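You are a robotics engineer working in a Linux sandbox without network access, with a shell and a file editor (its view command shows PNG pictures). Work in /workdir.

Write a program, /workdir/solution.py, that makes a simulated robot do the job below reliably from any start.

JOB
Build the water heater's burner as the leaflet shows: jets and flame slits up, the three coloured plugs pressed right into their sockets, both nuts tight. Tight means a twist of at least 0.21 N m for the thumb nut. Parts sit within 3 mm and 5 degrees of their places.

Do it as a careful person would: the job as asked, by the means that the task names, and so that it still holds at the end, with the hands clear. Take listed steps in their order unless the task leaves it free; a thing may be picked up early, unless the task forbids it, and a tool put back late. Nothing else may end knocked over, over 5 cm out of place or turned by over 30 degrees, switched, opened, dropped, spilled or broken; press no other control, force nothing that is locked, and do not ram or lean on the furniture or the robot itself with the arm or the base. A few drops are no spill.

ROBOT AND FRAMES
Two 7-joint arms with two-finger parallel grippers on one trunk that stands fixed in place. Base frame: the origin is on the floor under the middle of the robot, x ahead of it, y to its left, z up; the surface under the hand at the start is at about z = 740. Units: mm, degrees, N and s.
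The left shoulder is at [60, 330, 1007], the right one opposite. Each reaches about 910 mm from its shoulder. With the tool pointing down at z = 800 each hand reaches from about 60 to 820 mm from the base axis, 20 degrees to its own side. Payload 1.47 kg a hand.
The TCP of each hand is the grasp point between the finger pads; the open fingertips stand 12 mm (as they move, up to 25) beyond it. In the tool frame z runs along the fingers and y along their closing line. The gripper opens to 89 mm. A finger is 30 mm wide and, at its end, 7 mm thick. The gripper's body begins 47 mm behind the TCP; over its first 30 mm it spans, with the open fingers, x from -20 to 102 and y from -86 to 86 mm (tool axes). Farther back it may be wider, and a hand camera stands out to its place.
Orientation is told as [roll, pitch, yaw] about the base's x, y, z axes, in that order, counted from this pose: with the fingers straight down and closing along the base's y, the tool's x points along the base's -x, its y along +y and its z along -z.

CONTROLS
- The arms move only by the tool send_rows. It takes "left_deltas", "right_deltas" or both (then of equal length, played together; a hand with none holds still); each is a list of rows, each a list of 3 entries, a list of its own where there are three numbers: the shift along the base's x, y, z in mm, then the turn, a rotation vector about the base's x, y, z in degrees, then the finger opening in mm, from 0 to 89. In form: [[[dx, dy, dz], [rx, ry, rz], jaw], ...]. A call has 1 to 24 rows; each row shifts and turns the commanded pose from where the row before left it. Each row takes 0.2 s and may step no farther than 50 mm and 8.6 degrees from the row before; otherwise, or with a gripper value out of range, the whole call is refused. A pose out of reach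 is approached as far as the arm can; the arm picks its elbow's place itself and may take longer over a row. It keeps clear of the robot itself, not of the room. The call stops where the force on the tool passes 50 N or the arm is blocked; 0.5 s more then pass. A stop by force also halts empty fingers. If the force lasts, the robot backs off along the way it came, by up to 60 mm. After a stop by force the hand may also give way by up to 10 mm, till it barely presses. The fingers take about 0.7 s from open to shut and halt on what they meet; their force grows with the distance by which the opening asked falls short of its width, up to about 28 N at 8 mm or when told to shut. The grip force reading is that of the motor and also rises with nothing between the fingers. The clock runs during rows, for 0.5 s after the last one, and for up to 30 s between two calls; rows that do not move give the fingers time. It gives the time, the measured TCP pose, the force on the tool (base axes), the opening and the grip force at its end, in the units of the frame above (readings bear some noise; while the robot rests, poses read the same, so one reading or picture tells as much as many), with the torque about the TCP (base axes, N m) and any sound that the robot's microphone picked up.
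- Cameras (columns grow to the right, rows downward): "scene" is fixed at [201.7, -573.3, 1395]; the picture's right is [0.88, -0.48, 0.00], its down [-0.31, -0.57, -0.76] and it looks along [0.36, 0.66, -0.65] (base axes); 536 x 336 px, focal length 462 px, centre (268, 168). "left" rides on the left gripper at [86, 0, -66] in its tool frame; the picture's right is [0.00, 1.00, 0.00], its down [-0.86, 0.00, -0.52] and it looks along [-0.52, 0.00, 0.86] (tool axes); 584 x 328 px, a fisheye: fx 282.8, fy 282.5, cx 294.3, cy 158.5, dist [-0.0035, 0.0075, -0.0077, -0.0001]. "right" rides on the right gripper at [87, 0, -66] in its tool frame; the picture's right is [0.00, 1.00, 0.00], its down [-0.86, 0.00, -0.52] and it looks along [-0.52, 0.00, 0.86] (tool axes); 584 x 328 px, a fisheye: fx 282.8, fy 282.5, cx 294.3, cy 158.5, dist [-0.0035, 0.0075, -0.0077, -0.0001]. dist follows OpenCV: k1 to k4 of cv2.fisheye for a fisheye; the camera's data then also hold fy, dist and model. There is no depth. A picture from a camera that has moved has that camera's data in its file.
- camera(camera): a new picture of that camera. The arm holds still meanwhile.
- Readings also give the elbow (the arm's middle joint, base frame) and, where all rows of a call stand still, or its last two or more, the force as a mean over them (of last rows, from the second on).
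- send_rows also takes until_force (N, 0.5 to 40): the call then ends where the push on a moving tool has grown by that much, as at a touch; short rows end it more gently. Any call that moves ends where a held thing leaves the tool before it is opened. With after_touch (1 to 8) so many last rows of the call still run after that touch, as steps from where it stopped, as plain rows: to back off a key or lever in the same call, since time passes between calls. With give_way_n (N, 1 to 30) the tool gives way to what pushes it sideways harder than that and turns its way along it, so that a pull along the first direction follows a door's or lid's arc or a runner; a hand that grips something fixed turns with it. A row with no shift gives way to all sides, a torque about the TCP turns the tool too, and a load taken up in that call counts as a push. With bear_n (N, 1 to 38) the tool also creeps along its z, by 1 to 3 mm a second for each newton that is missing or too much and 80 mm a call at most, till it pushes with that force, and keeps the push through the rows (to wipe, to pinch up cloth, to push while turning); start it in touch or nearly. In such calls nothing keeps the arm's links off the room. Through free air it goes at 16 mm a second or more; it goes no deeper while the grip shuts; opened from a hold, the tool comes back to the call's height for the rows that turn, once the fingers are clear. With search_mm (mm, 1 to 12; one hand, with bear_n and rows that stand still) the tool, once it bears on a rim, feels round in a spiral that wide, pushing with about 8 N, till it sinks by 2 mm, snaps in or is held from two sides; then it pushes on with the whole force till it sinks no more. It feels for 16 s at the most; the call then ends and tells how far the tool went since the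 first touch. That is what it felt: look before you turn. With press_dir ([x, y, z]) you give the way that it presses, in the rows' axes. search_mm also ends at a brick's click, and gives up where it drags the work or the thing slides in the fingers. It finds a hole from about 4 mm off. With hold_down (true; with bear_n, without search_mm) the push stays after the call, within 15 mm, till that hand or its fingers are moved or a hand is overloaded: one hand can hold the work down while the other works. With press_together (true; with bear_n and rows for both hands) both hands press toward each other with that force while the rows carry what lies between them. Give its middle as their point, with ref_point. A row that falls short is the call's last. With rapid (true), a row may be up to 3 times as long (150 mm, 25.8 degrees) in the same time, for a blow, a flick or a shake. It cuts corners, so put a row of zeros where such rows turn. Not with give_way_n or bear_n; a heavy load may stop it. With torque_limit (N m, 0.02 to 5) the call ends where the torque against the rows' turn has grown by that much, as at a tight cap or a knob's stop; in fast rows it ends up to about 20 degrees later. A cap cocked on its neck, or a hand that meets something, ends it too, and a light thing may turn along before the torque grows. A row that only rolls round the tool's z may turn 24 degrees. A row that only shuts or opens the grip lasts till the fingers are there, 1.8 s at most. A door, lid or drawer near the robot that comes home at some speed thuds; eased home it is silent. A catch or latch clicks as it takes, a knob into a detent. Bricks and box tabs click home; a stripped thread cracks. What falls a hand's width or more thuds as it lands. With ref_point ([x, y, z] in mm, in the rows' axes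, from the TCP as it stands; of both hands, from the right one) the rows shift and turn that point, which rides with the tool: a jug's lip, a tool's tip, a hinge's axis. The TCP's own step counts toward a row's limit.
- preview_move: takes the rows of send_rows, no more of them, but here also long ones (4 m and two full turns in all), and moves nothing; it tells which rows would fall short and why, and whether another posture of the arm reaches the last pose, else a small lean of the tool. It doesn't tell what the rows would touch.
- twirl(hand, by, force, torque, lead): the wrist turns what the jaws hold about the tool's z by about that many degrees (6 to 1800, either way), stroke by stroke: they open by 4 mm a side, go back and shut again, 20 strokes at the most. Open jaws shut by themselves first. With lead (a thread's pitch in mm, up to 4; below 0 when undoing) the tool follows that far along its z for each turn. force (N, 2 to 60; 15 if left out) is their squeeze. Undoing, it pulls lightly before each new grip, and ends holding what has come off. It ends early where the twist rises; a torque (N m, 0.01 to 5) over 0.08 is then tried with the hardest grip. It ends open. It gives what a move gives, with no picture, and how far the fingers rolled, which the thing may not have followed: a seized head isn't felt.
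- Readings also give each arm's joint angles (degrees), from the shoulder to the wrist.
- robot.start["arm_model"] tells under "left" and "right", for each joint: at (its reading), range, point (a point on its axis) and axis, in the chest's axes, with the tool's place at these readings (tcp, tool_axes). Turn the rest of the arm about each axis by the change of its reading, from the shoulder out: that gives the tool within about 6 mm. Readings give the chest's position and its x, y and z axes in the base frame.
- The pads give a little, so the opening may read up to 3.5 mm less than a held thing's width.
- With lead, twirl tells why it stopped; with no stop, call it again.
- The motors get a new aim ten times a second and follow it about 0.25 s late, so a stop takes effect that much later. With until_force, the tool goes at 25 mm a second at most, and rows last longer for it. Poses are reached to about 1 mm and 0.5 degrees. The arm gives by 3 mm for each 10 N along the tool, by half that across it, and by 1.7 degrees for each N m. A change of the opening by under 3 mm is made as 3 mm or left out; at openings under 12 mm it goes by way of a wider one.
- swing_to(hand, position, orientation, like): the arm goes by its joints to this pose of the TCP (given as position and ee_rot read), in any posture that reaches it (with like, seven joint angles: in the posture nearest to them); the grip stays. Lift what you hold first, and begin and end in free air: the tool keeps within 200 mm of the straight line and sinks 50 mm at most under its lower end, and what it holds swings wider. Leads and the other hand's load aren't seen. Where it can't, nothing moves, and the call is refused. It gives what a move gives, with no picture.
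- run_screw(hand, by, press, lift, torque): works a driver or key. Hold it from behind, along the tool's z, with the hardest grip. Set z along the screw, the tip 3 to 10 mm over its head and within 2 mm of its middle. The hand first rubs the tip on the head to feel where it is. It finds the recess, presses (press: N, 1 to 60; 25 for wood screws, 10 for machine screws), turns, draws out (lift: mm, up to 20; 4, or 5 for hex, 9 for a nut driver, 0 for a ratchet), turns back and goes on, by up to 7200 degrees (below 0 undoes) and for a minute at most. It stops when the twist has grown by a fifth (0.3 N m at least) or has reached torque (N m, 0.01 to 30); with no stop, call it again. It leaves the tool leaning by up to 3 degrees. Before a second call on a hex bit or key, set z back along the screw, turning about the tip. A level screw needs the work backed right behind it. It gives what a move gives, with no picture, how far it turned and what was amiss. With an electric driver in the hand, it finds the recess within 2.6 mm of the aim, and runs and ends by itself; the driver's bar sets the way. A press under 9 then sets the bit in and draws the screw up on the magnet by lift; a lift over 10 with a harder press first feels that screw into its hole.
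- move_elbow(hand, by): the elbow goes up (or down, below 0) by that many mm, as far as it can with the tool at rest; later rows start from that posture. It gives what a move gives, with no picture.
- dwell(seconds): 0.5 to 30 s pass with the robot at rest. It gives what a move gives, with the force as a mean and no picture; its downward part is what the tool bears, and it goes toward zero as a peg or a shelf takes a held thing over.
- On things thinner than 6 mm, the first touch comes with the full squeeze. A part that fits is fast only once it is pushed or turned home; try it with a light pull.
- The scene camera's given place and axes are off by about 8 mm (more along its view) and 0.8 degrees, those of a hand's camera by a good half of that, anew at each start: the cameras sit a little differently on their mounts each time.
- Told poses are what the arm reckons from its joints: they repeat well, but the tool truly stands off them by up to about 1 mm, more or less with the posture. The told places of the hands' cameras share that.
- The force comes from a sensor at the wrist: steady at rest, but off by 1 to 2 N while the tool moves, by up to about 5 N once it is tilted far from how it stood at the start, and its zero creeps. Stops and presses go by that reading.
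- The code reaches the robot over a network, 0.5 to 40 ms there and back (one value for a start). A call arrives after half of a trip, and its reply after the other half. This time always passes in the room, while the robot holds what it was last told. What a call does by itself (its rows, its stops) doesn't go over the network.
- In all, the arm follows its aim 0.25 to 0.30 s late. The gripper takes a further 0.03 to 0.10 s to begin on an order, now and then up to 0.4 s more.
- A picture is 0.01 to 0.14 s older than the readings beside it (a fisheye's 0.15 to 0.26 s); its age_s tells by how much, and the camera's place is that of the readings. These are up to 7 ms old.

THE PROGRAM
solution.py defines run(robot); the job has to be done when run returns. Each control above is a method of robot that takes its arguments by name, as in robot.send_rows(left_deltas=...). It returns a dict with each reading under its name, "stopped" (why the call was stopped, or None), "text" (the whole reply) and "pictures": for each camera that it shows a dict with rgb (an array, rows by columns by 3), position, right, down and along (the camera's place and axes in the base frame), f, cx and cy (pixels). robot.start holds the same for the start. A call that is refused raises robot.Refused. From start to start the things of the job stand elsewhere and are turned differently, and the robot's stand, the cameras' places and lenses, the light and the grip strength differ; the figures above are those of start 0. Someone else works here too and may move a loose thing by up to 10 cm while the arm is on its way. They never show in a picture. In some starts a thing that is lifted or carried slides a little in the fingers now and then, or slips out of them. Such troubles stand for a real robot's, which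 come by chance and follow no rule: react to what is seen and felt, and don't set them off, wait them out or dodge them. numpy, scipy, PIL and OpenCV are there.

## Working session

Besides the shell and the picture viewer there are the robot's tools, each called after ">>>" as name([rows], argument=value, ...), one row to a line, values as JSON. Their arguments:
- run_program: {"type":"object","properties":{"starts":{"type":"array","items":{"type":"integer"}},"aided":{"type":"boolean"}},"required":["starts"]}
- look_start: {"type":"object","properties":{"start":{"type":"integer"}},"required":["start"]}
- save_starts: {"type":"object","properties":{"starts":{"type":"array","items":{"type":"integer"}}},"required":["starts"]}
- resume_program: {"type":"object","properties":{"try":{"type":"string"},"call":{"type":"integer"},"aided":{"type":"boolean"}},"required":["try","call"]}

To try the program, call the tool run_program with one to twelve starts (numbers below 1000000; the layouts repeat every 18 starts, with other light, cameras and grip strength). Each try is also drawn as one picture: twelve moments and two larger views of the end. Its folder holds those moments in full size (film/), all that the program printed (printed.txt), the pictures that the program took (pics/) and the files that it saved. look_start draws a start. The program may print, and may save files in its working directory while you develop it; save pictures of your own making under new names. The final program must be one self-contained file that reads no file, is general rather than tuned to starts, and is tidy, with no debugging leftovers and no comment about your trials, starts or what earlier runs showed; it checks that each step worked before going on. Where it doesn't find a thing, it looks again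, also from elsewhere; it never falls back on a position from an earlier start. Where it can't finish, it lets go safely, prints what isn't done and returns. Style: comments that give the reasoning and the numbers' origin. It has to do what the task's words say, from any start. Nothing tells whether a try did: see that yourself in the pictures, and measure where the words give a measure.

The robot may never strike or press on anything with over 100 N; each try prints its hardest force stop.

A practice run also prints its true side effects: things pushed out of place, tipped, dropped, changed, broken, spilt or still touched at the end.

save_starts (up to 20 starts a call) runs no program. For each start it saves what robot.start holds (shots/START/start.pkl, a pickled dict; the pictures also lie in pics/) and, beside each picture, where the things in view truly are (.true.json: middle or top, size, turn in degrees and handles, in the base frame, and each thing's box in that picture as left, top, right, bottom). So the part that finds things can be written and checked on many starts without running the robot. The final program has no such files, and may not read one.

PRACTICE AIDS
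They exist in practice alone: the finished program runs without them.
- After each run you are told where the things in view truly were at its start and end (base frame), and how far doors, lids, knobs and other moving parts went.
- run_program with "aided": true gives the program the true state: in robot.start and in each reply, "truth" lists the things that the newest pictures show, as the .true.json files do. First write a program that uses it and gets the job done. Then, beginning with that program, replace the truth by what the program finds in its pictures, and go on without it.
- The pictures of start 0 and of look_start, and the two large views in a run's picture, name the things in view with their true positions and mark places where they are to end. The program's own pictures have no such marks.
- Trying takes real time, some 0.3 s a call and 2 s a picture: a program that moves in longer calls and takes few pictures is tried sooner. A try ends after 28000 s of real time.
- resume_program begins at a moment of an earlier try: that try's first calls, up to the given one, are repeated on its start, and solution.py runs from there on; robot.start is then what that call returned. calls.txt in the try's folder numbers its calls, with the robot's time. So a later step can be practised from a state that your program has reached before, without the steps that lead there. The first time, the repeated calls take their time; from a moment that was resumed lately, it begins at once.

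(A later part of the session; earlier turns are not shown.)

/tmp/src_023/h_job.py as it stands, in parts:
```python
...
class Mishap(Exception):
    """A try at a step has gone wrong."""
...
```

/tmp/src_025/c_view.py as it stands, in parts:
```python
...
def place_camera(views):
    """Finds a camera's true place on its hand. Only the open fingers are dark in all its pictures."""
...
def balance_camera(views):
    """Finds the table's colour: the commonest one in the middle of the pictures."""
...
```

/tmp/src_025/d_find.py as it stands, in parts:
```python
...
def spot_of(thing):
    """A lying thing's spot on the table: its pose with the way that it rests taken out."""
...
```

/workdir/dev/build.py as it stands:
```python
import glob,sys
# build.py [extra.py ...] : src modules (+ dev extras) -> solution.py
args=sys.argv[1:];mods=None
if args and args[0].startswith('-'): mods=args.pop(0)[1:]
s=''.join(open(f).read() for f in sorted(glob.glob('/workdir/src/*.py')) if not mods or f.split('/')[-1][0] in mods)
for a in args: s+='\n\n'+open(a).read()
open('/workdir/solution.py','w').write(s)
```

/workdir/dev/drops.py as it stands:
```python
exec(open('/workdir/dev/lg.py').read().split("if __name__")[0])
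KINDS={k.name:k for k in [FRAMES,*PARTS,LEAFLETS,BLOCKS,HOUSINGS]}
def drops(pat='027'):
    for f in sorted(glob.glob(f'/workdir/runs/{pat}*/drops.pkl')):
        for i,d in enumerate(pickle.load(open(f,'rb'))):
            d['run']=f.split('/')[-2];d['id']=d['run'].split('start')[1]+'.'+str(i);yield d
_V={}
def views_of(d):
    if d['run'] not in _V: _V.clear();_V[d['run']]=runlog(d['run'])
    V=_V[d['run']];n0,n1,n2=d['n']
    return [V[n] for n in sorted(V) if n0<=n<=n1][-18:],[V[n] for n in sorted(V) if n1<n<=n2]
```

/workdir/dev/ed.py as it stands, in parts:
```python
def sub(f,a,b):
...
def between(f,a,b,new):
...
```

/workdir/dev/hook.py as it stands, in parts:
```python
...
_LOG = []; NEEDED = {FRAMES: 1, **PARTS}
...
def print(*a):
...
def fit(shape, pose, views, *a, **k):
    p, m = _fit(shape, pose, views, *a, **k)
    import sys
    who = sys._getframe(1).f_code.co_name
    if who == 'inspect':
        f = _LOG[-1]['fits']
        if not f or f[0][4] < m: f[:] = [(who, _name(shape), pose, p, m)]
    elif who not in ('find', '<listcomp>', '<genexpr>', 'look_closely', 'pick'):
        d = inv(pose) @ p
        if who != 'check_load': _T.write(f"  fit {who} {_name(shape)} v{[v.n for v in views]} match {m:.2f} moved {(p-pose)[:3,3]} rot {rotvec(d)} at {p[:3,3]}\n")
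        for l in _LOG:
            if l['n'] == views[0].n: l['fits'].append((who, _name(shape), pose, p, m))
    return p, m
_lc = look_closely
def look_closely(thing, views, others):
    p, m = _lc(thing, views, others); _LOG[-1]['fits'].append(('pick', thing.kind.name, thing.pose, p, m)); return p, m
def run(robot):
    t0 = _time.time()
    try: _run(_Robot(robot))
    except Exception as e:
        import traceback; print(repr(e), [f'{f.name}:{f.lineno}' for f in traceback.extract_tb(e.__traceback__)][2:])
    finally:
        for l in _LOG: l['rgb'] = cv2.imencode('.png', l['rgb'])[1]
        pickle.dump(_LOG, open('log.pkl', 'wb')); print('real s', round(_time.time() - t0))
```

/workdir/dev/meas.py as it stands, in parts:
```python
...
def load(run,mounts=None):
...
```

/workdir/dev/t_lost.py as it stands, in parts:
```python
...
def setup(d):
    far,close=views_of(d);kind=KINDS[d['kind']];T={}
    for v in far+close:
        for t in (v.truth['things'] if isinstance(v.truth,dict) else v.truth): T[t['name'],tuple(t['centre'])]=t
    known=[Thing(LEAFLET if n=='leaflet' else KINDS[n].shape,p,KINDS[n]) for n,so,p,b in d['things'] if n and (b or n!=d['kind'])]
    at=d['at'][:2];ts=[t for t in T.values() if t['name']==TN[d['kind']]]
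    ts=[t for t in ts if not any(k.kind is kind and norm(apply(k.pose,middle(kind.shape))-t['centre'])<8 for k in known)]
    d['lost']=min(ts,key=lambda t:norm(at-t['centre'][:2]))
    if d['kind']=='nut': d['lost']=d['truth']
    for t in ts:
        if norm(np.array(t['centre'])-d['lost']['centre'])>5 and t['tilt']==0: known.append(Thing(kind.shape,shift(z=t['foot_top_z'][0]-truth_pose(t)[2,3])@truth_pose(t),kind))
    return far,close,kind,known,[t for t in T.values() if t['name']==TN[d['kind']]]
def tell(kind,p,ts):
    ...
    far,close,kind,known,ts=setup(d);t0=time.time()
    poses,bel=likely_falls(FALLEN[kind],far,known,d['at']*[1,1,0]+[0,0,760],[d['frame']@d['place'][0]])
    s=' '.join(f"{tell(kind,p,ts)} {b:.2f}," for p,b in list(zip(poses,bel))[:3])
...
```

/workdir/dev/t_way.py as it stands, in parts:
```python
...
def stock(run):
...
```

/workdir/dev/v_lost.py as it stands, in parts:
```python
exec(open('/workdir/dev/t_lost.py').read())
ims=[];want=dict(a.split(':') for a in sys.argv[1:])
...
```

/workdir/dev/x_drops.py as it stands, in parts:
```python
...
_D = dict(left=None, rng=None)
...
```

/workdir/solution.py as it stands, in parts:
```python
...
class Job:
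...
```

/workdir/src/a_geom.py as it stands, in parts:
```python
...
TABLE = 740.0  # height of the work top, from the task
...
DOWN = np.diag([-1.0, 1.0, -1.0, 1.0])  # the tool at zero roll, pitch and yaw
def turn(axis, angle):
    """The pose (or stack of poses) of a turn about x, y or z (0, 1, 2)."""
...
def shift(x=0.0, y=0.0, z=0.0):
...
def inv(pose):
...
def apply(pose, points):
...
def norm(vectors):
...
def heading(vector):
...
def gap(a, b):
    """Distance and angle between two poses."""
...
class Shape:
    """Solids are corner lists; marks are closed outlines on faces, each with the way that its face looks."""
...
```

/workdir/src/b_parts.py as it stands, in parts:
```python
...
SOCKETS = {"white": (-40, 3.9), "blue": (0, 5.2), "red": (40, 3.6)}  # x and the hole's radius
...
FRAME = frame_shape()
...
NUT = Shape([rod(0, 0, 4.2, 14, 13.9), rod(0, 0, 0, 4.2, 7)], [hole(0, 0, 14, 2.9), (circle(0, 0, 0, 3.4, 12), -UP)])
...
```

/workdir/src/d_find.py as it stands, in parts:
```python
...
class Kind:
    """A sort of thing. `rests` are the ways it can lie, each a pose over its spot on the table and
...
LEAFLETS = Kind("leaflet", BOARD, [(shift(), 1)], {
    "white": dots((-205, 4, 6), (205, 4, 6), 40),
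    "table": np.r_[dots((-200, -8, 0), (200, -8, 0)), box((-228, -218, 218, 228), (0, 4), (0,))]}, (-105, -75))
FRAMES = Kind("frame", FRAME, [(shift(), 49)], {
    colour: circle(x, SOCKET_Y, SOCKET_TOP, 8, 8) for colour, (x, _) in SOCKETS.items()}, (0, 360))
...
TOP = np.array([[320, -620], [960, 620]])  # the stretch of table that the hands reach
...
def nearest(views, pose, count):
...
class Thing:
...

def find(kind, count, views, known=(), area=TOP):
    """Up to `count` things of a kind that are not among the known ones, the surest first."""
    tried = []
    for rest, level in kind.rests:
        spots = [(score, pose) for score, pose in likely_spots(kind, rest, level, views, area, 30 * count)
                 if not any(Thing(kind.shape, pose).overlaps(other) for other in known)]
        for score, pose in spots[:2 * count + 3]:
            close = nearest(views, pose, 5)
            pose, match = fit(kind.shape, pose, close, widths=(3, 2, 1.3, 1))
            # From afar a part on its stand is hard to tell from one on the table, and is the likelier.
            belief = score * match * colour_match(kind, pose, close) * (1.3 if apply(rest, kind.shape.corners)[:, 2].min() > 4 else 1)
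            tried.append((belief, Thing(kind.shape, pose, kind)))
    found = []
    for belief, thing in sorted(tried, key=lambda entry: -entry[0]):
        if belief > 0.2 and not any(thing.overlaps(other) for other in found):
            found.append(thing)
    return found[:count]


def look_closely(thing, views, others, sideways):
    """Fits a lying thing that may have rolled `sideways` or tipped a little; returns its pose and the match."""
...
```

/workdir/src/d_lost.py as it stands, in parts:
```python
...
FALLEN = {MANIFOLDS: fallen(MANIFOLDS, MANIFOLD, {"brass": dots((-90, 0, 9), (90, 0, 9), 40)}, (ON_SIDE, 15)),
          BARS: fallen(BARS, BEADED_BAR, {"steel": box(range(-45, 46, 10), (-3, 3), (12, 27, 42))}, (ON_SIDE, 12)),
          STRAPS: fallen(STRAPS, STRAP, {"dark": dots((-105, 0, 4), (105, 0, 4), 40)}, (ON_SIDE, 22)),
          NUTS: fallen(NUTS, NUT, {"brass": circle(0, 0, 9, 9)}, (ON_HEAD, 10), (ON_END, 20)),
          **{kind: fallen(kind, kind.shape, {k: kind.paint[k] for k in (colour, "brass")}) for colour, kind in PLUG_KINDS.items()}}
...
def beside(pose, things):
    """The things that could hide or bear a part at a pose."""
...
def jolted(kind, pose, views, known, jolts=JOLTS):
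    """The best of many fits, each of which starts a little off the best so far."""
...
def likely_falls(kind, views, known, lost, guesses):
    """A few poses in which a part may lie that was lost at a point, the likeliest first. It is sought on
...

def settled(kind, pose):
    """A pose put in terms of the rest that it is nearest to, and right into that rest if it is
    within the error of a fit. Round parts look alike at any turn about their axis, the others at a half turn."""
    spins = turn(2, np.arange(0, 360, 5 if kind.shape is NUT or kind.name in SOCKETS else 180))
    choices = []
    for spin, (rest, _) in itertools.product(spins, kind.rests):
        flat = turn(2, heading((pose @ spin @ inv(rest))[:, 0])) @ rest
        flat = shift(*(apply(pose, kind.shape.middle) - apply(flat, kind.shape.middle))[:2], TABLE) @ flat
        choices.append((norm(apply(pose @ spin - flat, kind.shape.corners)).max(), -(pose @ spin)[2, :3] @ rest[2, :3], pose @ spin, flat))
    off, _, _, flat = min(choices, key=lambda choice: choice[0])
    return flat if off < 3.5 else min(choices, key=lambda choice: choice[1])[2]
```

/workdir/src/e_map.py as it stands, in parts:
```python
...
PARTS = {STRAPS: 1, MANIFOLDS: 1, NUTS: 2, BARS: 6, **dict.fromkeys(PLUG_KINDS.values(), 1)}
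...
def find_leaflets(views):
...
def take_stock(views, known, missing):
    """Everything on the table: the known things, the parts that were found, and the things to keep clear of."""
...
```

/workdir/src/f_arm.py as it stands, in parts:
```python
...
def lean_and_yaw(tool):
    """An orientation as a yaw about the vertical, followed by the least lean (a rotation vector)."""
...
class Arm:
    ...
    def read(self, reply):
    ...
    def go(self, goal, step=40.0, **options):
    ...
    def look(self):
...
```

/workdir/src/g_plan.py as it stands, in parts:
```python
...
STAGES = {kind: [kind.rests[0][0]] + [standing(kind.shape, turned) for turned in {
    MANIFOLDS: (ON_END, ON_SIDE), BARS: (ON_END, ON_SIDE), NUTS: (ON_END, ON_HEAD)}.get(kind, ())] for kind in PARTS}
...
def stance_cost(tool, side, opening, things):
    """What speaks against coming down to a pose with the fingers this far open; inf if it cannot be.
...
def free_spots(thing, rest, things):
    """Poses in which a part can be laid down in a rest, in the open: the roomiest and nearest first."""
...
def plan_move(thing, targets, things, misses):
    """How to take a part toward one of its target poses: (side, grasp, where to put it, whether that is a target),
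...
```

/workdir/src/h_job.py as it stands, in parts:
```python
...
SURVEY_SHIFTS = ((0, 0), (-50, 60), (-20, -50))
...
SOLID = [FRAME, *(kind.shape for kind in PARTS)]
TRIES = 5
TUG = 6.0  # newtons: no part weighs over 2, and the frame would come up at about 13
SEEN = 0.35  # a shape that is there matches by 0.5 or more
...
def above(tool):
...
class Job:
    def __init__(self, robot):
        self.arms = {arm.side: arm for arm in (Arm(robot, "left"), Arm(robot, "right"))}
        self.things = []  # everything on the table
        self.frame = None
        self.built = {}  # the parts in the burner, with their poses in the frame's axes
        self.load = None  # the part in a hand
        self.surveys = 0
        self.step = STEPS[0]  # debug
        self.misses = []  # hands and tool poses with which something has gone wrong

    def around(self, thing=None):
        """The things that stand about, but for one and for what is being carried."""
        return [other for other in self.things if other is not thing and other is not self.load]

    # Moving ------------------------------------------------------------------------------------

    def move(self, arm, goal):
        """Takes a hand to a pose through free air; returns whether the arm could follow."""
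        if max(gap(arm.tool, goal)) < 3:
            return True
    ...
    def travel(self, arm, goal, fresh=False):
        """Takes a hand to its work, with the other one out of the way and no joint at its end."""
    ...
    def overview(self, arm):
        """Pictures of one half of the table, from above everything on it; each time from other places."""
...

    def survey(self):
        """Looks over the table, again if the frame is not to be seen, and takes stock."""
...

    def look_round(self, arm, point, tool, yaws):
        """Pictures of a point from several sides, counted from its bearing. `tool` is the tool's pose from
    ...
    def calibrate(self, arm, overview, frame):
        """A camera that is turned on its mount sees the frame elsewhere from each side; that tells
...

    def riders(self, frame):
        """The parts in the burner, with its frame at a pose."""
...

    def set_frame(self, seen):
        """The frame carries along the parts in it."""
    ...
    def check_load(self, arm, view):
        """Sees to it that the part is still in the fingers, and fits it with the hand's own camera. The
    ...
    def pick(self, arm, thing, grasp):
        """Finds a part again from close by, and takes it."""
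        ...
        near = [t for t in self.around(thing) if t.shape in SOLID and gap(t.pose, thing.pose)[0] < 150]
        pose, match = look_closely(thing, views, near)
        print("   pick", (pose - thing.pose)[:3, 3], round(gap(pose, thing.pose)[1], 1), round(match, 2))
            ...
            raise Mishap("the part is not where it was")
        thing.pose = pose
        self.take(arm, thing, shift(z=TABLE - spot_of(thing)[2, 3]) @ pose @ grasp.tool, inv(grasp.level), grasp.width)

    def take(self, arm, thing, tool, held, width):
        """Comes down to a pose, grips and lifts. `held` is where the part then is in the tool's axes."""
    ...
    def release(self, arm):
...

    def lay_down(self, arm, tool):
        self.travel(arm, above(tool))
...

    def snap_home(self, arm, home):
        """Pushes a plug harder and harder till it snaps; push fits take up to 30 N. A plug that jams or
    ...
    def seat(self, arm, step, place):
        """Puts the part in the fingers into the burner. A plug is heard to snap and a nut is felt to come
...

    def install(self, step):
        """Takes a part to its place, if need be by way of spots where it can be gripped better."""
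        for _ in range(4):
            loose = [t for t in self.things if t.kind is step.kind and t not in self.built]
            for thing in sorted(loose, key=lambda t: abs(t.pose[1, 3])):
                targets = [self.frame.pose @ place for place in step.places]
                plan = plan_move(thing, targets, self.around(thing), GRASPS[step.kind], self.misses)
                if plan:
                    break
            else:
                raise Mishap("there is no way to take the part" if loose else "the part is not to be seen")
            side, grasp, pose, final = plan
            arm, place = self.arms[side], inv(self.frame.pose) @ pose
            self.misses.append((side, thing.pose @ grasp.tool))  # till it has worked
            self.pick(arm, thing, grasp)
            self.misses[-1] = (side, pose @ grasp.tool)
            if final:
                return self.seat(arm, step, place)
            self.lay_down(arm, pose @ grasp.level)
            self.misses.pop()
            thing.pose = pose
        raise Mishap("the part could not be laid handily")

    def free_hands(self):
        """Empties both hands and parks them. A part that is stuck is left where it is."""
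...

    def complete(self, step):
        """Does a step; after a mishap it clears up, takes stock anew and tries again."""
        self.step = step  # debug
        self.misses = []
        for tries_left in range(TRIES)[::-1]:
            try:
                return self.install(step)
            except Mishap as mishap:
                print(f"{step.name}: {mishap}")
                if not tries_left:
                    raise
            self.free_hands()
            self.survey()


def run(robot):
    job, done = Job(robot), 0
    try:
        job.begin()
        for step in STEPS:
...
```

```bash
cd /workdir && cat > /tmp/e.py <<'E'
exec(open('dev/ed.py').read())
sub('d_find.py','def find(kind, count, views, known=(), area=TOP):','def find(kind, count, views, known=(), area=TOP, least=0.2):')
sub('d_find.py','if belief > 0.2 and','if belief > least and')
H='h_job.py'
sub(H,'TRIES = 5','TRIES = 6')
sub(H,'''        self.load = None  # the part in a hand
''','''        self.part = None  # the part last reached for
        self.load = self.grasp = None  # the part in a hand, and how it was taken
        self.fallen = False  # whether a part has fallen in this step
''')
sub(H,'''    # Moving ---''','''    def loose(self, kind):
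        return [thing for thing in self.things if thing.kind is kind and thing not in self.built]

    def missing(self):
        """How many parts of each kind are not yet in the burner."""
        return {kind: count - sum(thing.kind is kind for thing in self.built) for kind, count in PARTS.items()}

    # Moving ---''')
between(H,'    def survey(self):','    def look_round(','''    def burner(self):
        """The frame and the parts in it as one kind of thing; the bars give it a second outline, 86 mm up."""
        if not self.built:
            return FRAMES
        solids = FRAME.solids + [apply(place, solid) for thing, place in self.built.items() for solid in thing.shape.solids]
        return Kind("burner", Shape(solids, step=4.0), [*FRAMES.rests, (shift(), 86)], FRAMES.paint, FRAMES.yaws)

    def survey(self):
        """Looks over the table, again if the frame is not to be seen, and takes stock. Returns the pictures."""
        burner = self.burner()
        for _ in SURVEY_SHIFTS:
            halves = {arm: self.overview(arm) for arm in self.arms.values()}
            self.surveys += 1
            if self.frame is None:
                for own in halves.values():
                    place_camera(own)
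                    balance_camera(own)
            views = sum(halves.values(), [])
            leaflets = find_leaflets(views)
            # Plugs hide much of the sockets' colours, so a weak find gets a hearing, and so does the last pose.
            guesses = [thing.pose for thing in find(burner, 1, views, leaflets, least=0.1) + [self.frame] if thing]
            fits = [fit(burner.shape, pose, nearest(views, pose, 5)) for pose in guesses]
            pose, match = max(fits, key=lambda result: result[1], default=(None, 0))
            print("   survey", len(guesses), self.frame and (pose - self.frame.pose)[:2, 3], round(match, 2))
            if match > SEEN:
                break
        else:
            raise Mishap("the burner's frame is not to be seen")
        if self.frame is None:
            self.things, self.frame = leaflets, Thing(FRAME, pose, FRAMES)
            for arm, own in halves.items():
                pose = self.calibrate(arm, own, pose)
        self.set_frame(pose)
        self.things = take_stock(views, [*leaflets, self.frame, *self.built], self.missing())
        print("   stock", [(t.kind.name, t.pose[:3, 3].round().astype(int).tolist()) for t in self.things if t.kind is self.step.kind and t not in self.built])
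        return views

''')
between(H,'    def riders(','    def set_frame(','''    def seek(self, step, views, untouched):
        """Finds a part that has fallen or is not in sight, and takes stock again with it. Whatever the survey has
        found of its kind, but for the `untouched` poses, may be that part in another rest, or nothing at all."""
        kind, lost = FALLEN[step.kind], (self.part or self.frame).pose
        doubtful = [t for t in self.loose(step.kind) if all(gap(t.pose, pose)[0] > 6 for pose in untouched)]
        known = [t for t in self.things if t.kind and t not in doubtful]
        guesses = [t.pose for t in doubtful] + [lost, self.frame.pose @ step.places[0]]
        best, belief = None, 0.0
        for pose in likely_falls(kind, views, known, lost[:3, 3], guesses):
            point = apply(pose, kind.shape.middle)
            close = self.look_round(self.arms[1 if point[1] > 0 else -1], point, shift(-60, 0, 110) @ DOWN, (45, 135, 225, 315))
            seen = jolted(kind, pose, close + nearest(views, pose, 2), beside(pose, known))
            print("   seek", point, apply(seen[0], kind.shape.middle), round(np.degrees(np.arccos(seen[0][2, 2]))), round(seen[1], 2))
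            best, belief = max((best, belief), seen, key=lambda result: result[1])
            if belief > 0.45:  # look-alikes stay under 0.4
                break
        if belief > 0.2:
            self.part = Thing(step.kind.shape, settled(kind, best, lost), step.kind)
            missing = self.missing()
            missing[step.kind] -= 1
            leaflets = [thing for thing in self.things if thing.kind is LEAFLETS]
            self.things = take_stock(views, [*leaflets, self.frame, *self.built, self.part], missing)

''')
sub(H,'look_closely(thing, views, near)','look_closely(thing, views, near, tool[:3, 1])')
sub(H,'''        thing.pose = pose
        self.take(arm, thing, shift(z=TABLE - spot_of(thing)[2, 3]) @ pose @ grasp.tool, inv(grasp.level), grasp.width)''','''        thing.pose, self.grasp = pose, grasp
        self.take(arm, thing, pose @ grasp.tool, inv(grasp.held), grasp.width)''')
between(H,'    def lay_down(','    def snap_home(','''    def lay_down(self, arm, spot):
        """Sets the part in the fingers down at a pose, allowing for how it has slid."""
        thing, tool = self.load, spot @ self.grasp.laid
        self.travel(arm, above(tool))
        self.check_load(arm, arm.look())
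        tool = shift(*apply(tool @ (inv(self.grasp.held) - arm.held), thing.shape.middle)[:2]) @ tool
        tool = shift(z=TABLE - apply(tool @ arm.held, thing.shape.corners)[:, 2].min()) @ tool
        if arm.go(shift(z=6) @ tool, 4, until_force=5):
            arm.go(shift(z=-3) @ tool, 1.5, until_force=3)
        if not self.still_holds(arm):
            raise Mishap("the part has slipped out of the fingers")
        if arm.tool[2, 3] > tool[2, 3] + 12:  # more than it can have slid
            raise Mishap("something lies where the part was to be laid down")
        self.release(arm)
        thing.pose = spot

    def put_aside(self, arm):
        """Lays down the part in the fingers, wherever there is room."""
        spots = free_spots(self.load, STAGES[self.load.kind][self.grasp.stage], self.around())
        handy = (spot for spot in spots if stance_cost(spot @ self.grasp.laid, arm.side, arm.width + 8, self.around()) < 4)
        for spot in itertools.islice(handy, 0, 30, 10):
            with contextlib.suppress(Mishap):
                return self.lay_down(arm, spot)
            if not self.still_holds(arm):
                return
        raise Mishap("there is nowhere to lay the part down")

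    def still_holds(self, arm):
        """Whether the part is still in the fingers: they are told to shut, so without it they close.
        A move ends where a part slips out, so the hand is then over the place where it fell."""
        if arm.held is not None:
            arm.rest(3)
            if arm.width < 1:
                self.load.pose, self.fallen = arm.tool @ arm.held, True
                self.load = arm.held = None
        return arm.held is not None

''')
between(H,'    def install(','    def free_hands(','''    def install(self, step):
        """Takes a part to its place, if need be by way of spots where it is turned or can be gripped better."""
        for _ in range(5):
            loose = sorted(self.loose(step.kind), key=lambda t: (t is not self.part, abs(t.pose[1, 3])))
            targets = [self.frame.pose @ place for place in step.places]
            for thing in loose:
                plan = plan_move(thing, targets, self.around(thing), self.misses)
                if plan:
                    break
            else:
                raise Mishap("there is no way to take the part" if loose else "the part is not to be seen")
            side, grasp, pose, final = plan
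            self.part, arm, place = thing, self.arms[side], inv(self.frame.pose) @ pose
            print("   plan", "LR"[side < 0], grasp.width, grasp.stage, final, round(norm(lean_and_yaw(thing.pose @ grasp.tool)[0])))
            self.misses.append((side, thing.pose @ grasp.tool))  # till it has worked
            self.pick(arm, thing, grasp)
            self.misses[-1] = (side, pose @ grasp.laid)
            if final:
                return self.seat(arm, step, place)
            self.lay_down(arm, pose)
            self.misses.pop()
        raise Mishap("the part could not be laid handily")

''')
between(H,'    def complete(','def run(','''    def complete(self, step):
        """Does a step; after a mishap it clears up, takes stock anew and tries again."""
        self.step = step  # debug
        self.misses, self.part, self.fallen = [], None, False
        for tries_left in range(TRIES)[::-1]:
            try:
                return self.install(step)
            except Mishap as mishap:
                print(f"{step.name}: {mishap}")
                if not tries_left:
                    raise
            self.free_hands()
            untouched = [thing.pose for thing in self.loose(step.kind) if thing is not self.part]
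            views = self.survey()
            if self.fallen or len(self.loose(step.kind)) < self.missing()[step.kind]:
                self.seek(step, views, untouched)


''')
between('d_lost.py','def settled(',None,'''def settled(kind, pose, held):
    """A pose put in terms of the rest that it is nearest to, and right into that rest if it is within the error
    of a fit. Round parts look alike at any turn about their axis, the others at a half turn. A plug that
    stands in its socket is given the turn in which it was last `held`."""
    if kind.name in SOCKETS and pose[2, 2] > 0.9:
        return pose @ turn(2, heading(held[:, 0]) - heading(pose[:, 0]))
    spins = turn(2, np.arange(0, 360, 5 if kind.shape is NUT or kind.name in SOCKETS else 180))
    choices = []
    for spin, (rest, _) in itertools.product(spins, kind.rests):
        flat = turn(2, heading((pose @ spin @ inv(rest))[:, 0])) @ rest
        flat = shift(*(apply(pose, kind.shape.middle) - apply(flat, kind.shape.middle))[:2], TABLE) @ flat
        choices.append((norm(apply(pose @ spin - flat, kind.shape.corners)).max(), -(pose @ spin)[2, :3] @ rest[2, :3], pose @ spin, flat))
    off, _, _, flat = min(choices, key=lambda choice: choice[0])
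    return flat if off < 3.5 else min(choices, key=lambda choice: choice[1])[2]
''')
s=open('dev/hook.py').read()
s=s.replace("def look_closely(thing, views, others):\n    p, m = _lc(thing, views, others)","def look_closely(thing, views, *a):\n    p, m = _lc(thing, views, *a)").replace("'look_closely', 'pick')","'look_closely', 'pick', 'belief_in')")
open('dev/hook.py','w').write(s)
E
python3 /tmp/e.py; cat dev/ed.py; tail -5 src/d_lost.py | cat -A | cut -c1-80 | tail -3
```

```text
def sub(f,a,b):
    f='/workdir/src/'+f if '/' not in f else f
    s=open(f).read(); assert s.count(a)==1,(f,a,s.count(a)); open(f,'w').write(s.replace(a,b))
def between(f,a,b,new):
    f='/workdir/src/'+f if '/' not in f else f
    s=open(f).read(); i=s.index(a); j=s.index(b,i) if b else len(s); open(f,'w').write(s[:i]+new+s[j:])
        choices.append((norm(apply(pose @ spin - flat, kind.shape.corners)).max(
    off, _, _, flat = min(choices, key=lambda choice: choice[0])$
    return flat if off < 3.5 else min(choices, key=lambda choice: choice[1])[2]$
```

```bash
cd /workdir && cat > dev/x_test.py <<'E'
# practice only: arms the artificial drops in the real run, and tells the truth after each seek
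_P = dict(manifold=0.6, bar=0.2, strap=0.5, nut=0.5, white=0.25, blue=0.25, red=0.25)
_TN = {'bar': 'burner bar', 'nut': 'thumb nut', 'strap': 'clamp strap', 'manifold': 'jet manifold', 'white': 'spark plug', 'blue': 'pilot nozzle', 'red': 'flame probe'}
_complete, _seek, _run0 = Job.complete, Job.seek, run
def _complete2(self, step):
    rng = _D['rng']
    _D['left'] = int(rng.integers(6, 36)) if rng.random() < _P[step.kind.name] else None
    try: return _complete(self, step)
    finally: _D['left'] = None
def _seek2(self, step, views, untouched):
    _D['left'] = None
    _seek(self, step, views, untouched)
    T = {}
    for l in _LOG[-22:]:
        for t in (l['truth']['things'] if isinstance(l['truth'], dict) else l['truth'] or []):
            if t['name'] == _TN[step.kind.name]: T[tuple(t['centre'])] = t
    if self.part and T:
        c = apply(self.part.pose, self.part.shape.middle); t = min(T.values(), key=lambda t: norm(c - t['centre']))
        print('   TRUE', t['centre'], t['tilt'], t['foot_top_z'], 'off', round(norm(c - t['centre']), 1), 'up', self.part.pose[2, :3].round(2).tolist(), 'in frame', apply(inv(self.frame.pose), c).round())
Job.complete, Job.seek = _complete2, _seek2
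def run(robot):
    _D['rng'] = np.random.default_rng(int(robot.start['pictures']['scene']['rgb'].sum()))
    _run0(robot)
E
python3 dev/build.py dev/x_drops.py dev/x_test.py dev/hook.py && python3 -c "import solution" && python3 -m pyflakes solution.py 2>&1 | head
```

```text
python3.13: No module named pyflakes
```

```bash
cd /workdir && export OPENBLAS_NUM_THREADS=1 && python3 - <<'E'
s=open('dev/t_lost.py').read()
s=s.replace('middle(kind.shape)','kind.shape.middle')
i=s.index("    poses,bel=likely_falls")
s=s[:i]+'''    poses=likely_falls(FALLEN[kind],far,known,d['at']*[1,1,0]+[0,0,760],[d['frame']@d['place'][0]])
    s=' '.join(f"{tell(kind,p,ts)}," for p in poses)
    t1=time.time()-t0;R=[]
    for q in poses:
        if norm(apply(q,kind.shape.middle)-d['truth']['centre'])<50 and close:
            p,b=jolted(FALLEN[kind],q,close+nearest(far,q,2),beside(q,known));s+=f" | close {tell(kind,p,ts)} {b:.2f}";R.append((p,b))
            if b>0.45: break
    if R:
        p=settled(FALLEN[kind],max(R,key=lambda r:r[1])[0],np.eye(4));th=Thing(kind.shape,p,kind);t2=time.time()
        things=take_stock(far,[k for k in known if k.kind in (FRAMES,LEAFLETS) or k.kind in PARTS]+[th],{})
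        pl=plan_move(th,[d['frame']@x for x in d['place']],[t for t in things if t is not th],[])
        s+=f" | up {p[2,:3]} z {apply(p,kind.shape.corners)[:,2].min()-TABLE:.1f} plan {pl and (pl[1].width,pl[1].stage,pl[3])} {time.time()-t2:.0f}s"
    pickle.dump((poses,[0]*len(poses),R),open(f"/tmp/lost_{d['id']}.pkl",'wb'))
    print(d['id'],d['kind'],'tilt',d['lost']['tilt'],s,f'{t1:.0f}s',flush=True)
'''
open('dev/t_lost.py','w').write(s)
E
(python3 dev/t_lost.py 0 > /tmp/l0 2>&1 & python3 dev/t_lost.py 1 > /tmp/l1 2>&1; wait); cat /tmp/l0 /tmp/l1
```

```text
Still running in the background as job /tmp/bash_jobs.1000/5518810bdde1 (pid 7096).
```

```bash
cat /tmp/l0 /tmp/l1 | sed 's/  */ /g' | cut -c1-260
```

```text
1.0 bar tilt 0 1mm/1:0, 17mm/2:0, 41mm/92:0, 54mm/5:0, | close 1mm/1:0 0.53 | up [0. 0.01 1. ] z 32.3 plan (12, 0, True) 9s 58s
2.0 manifold tilt 9 1mm/11:9, 38mm/88:9, 47mm/3:9, 31mm/2:9, | close 1mm/8:9 0.37 | close 33mm/97:9 0.11 | close 46mm/11:9 0.09 | close 31mm/1:9 0.11 | up [-0.07 0.12 0.99] z 4.8 plan (18, 0, True) 9s 28s
2.2 bar tilt 4 5mm/2:4, 24mm/3:4, 60mm/6:0, 57mm/10:0, | close 2mm/4:4 0.28 | close 30mm/3:4 0.13 | up [-0.06 0.02 1. ] z 34.0 plan (12, 0, True) 8s 44s
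2.4 bar tilt 91 4mm/3:3, 6mm/3:4, 21mm/17:3, 16mm/5:4, | close 1mm/4:4 0.28 | close 15mm/2:4 0.20 | up [ 0.06 -0.01 1. ] z 32.4 plan (12, 0, True) 8s 44s
22.0 blue tilt 90 3mm/92:90, 40mm/94:90, 160mm/88:90, 203mm/80:90, | close 2mm/89:90 0.50 | up [-1. 0. 0.] z 0.0 plan (15.0, 0, True) 8s 27s
22.2 bar tilt 0 7mm/3:0, 22mm/7:0, 57mm/3:0, 60mm/3:0, | close 2mm/1:0 0.28 | close 21mm/3:0 0.23 | up [-0. -0.01 1. ] z 32.3 plan (12, 0, True) 7s 47s
22.4 nut tilt 180 4mm/3:180, 9mm/98:180, 154mm/87:180, 221mm/115:180, | close 1mm/180:180 0.48 | up [ 0. 0. -1.] z 0.0 plan (28, 1, False) 11s 18s
25.1 white tilt 90 3mm/89:90, 102mm/131:90, 127mm/74:90, 107mm/55:90, | close 1mm/88:90 0.44 | up [-1. 0.03 0.03] z 3.2 plan (15.0, 0, False) 29s 26s
25.3 red tilt 90 3mm/89:90, 177mm/87:90, 158mm/94:90, 168mm/92:90, | close 2mm/89:90 0.43 | up [-1. 0. 0.] z 0.0 plan (60, 0, False) 21s 27s
25.5 bar tilt 0 3mm/2:0, 16mm/3:0, 26mm/4:0, 16mm/21:0, 43s
3.0 bar tilt 0 58mm/2:0, 6mm/15:0, 27mm/92:0, 323mm/14:0, | close 2mm/20:0 0.18 | close 27mm/91:0 0.20 | up [ 0.01 1. -0.02] z 50.9 plan (55, 1, False) 11s 47s
3.2 strap tilt 0 2mm/3:0, 223mm/2:0, 218mm/87:0, 213mm/87:0, | close 2mm/1:0 0.74 | up [0. 0. 1.] z 0.0 plan (22, 0, True) 7s 30s
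31.0 blue tilt 90 2mm/90:90, 45mm/86:90, 210mm/119:90, 202mm/111:90, | close 2mm/90:90 0.52 | up [-1. 0. 0.] z 0.0 plan (15.0, 0, True) 8s 23s
31.2 bar tilt 0 3mm/2:0, 2mm/90:89, 206mm/13:0, 205mm/13:0, | close 2mm/89:89 0.44 | up [0.04 1. 0.01] z -1.2 plan (55, 1, False) 9s 42s
5.0 red tilt 90 2mm/91:90, 149mm/103:90, 189mm/93:90, 169mm/89:90, | close 1mm/90:90 0.50 | up [-1. 0. 0.] z 0.0 plan (15.0, 0, True) 7s 25s
5.2 strap tilt 0 8mm/4:0, 103mm/92:0, 80mm/3:0, 85mm/15:0, | close 3mm/4:0 0.33 | up [ 0.06 -0.01 1. ] z 1.9 plan (22, 0, True) 8s 26s
9.1 bar tilt 86 2mm/92:86, 17mm/93:86, 147mm/2:86, 151mm/7:86, | close 0mm/87:86 0.38 | close 22mm/90:86 0.15 | up [0.02 1. 0.05] z 0.0 plan None 6s 53s
1.1 bar tilt 0 2mm/90:90, 1mm/1:0, 21mm/22:0, 52mm/1:0, | close 1mm/90:90 0.44 | up [0. 1. 0.] z 0.0 plan (55, 2, False) 15s 57s
2.1 red tilt 90 1mm/92:90, 92mm/75:90, 36mm/91:90, 32mm/86:90, | close 1mm/90:90 0.28 | close 28mm/62:90 0.06 | close 35mm/89:90 0.06 | up [-1. -0. 0.01] z 4.3 plan (15.0, 0, False) 28s 29s
2.3 bar tilt 3 16mm/3:4, 20mm/3:4, 8mm/1:3, 4mm/1:4, | close 14mm/3:4 0.21 | close 21mm/3:4 0.20 | close 1mm/4:4 0.27 | up [-0.05 0.03 1. ] z 32.3 plan (12, 0, True) 8s 46s
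2.5 strap tilt 180 1mm/1:180, 28mm/72:180, 192mm/24:180, 196mm/23:180, | close 1mm/2:180 0.58 | up [0. 0. 1.] z 0.0 plan (22, 0, True) 8s 32s
22.1 red tilt 90 2mm/92:90, 149mm/106:90, 195mm/91:90, 144mm/109:90, | close 1mm/91:90 0.46 | up [-1. 0. 0.] z 0.0 plan (15.0, 0, False) 10s 29s
22.3 bar tilt 0 6mm/3:0, 24mm/3:0, 27mm/1:0, 288mm/20:0, | close 1mm/1:0 0.29 | close 24mm/2:0 0.22 | up [-0.01 0.01 1. ] z 31.2 plan (12, 0, True) 7s 46s
25.0 manifold tilt 90 2mm/89:90, 518mm/3:90, 513mm/88:90, 570mm/77:90, | close 1mm/89:90 0.65 | up [0. 1. 0.] z 0.0 plan (26, 1, False) 12s 21s
25.2 blue tilt 90 2mm/91:90, 103mm/37:90, 132mm/63:90, 322mm/88:90, | close 2mm/90:90 0.49 | up [-1. 0. 0.] z 0.0 plan (15.0, 0, False) 11s 27s
25.4 bar tilt 39 2mm/39:39, 30mm/2:39, 23mm/1:39, 21mm/1:39, | close 2mm/39:39 0.35 | close 30mm/2:39 0.27 | close 23mm/2:39 0.25 | close 21mm/2:39 0.20 | up [-0.63 -0.01 0.78] z 3.7 plan (12, 0, True) 7s 51s
25.6 bar tilt 31 26mm/3:31, 2mm/32:31, 3mm/92:90, 32mm/2:0, | close 1mm/89:90 0.36 | up [0. 1. 0.] z 0.0 plan (55, 1, False) 11s 41s
3.1 bar tilt 90 0mm/90:90, 62mm/3:0, 77mm/6:0, 86mm/7:0, | close 0mm/90:90 0.36 | up [-0.23 0.97 0.01] z 0.5 plan (55, 1, False) 11s 48s
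3.3 nut tilt 0 1mm/2:0, 22mm/91:0, 255mm/92:0, 293mm/92:0, | close 1mm/1:0 0.71 | up [0. 0. 1.] z 0.0 plan (28, 0, False) 8s 18s
31.1 bar tilt 89 3mm/90:89, 122mm/2:89, 143mm/3:89, 127mm/1:89, | close 2mm/89:89 0.45 | up [0.04 1. 0.01] z -0.8 plan (55, 1, False) 10s 47s
31.3 bar tilt 90 2mm/88:89, 2mm/90:90, 57mm/2:0, 64mm/1:0, | close 2mm/89:89 0.43 | up [0.04 1. 0.02] z -1.2 plan (55, 1, False) 9s 40s
5.1 bar tilt 0 2mm/1:0, 59mm/8:0, 60mm/5:0, 23mm/40:0, | close 2mm/3:0 0.15 | close 19mm/30:0 0.11 | up [ 0.06 -0.01 1. ] z 3.5 plan (12, 0, True) 9s 41s
9.0 white tilt 90 3mm/91:90, 214mm/89:90, 97mm/102:90, 212mm/87:90, | close 2mm/89:90 0.31 | up [-1. 0. 0.] z 0.0 plan None 18s 24s
9.2 strap tilt 90 1mm/90:90, 234mm/2:90, 232mm/91:90, 263mm/91:90, | close 2mm/91:90 0.56 | up [0. 1. 0.] z 0.0 plan (9, 0, False) 6s 29s
```

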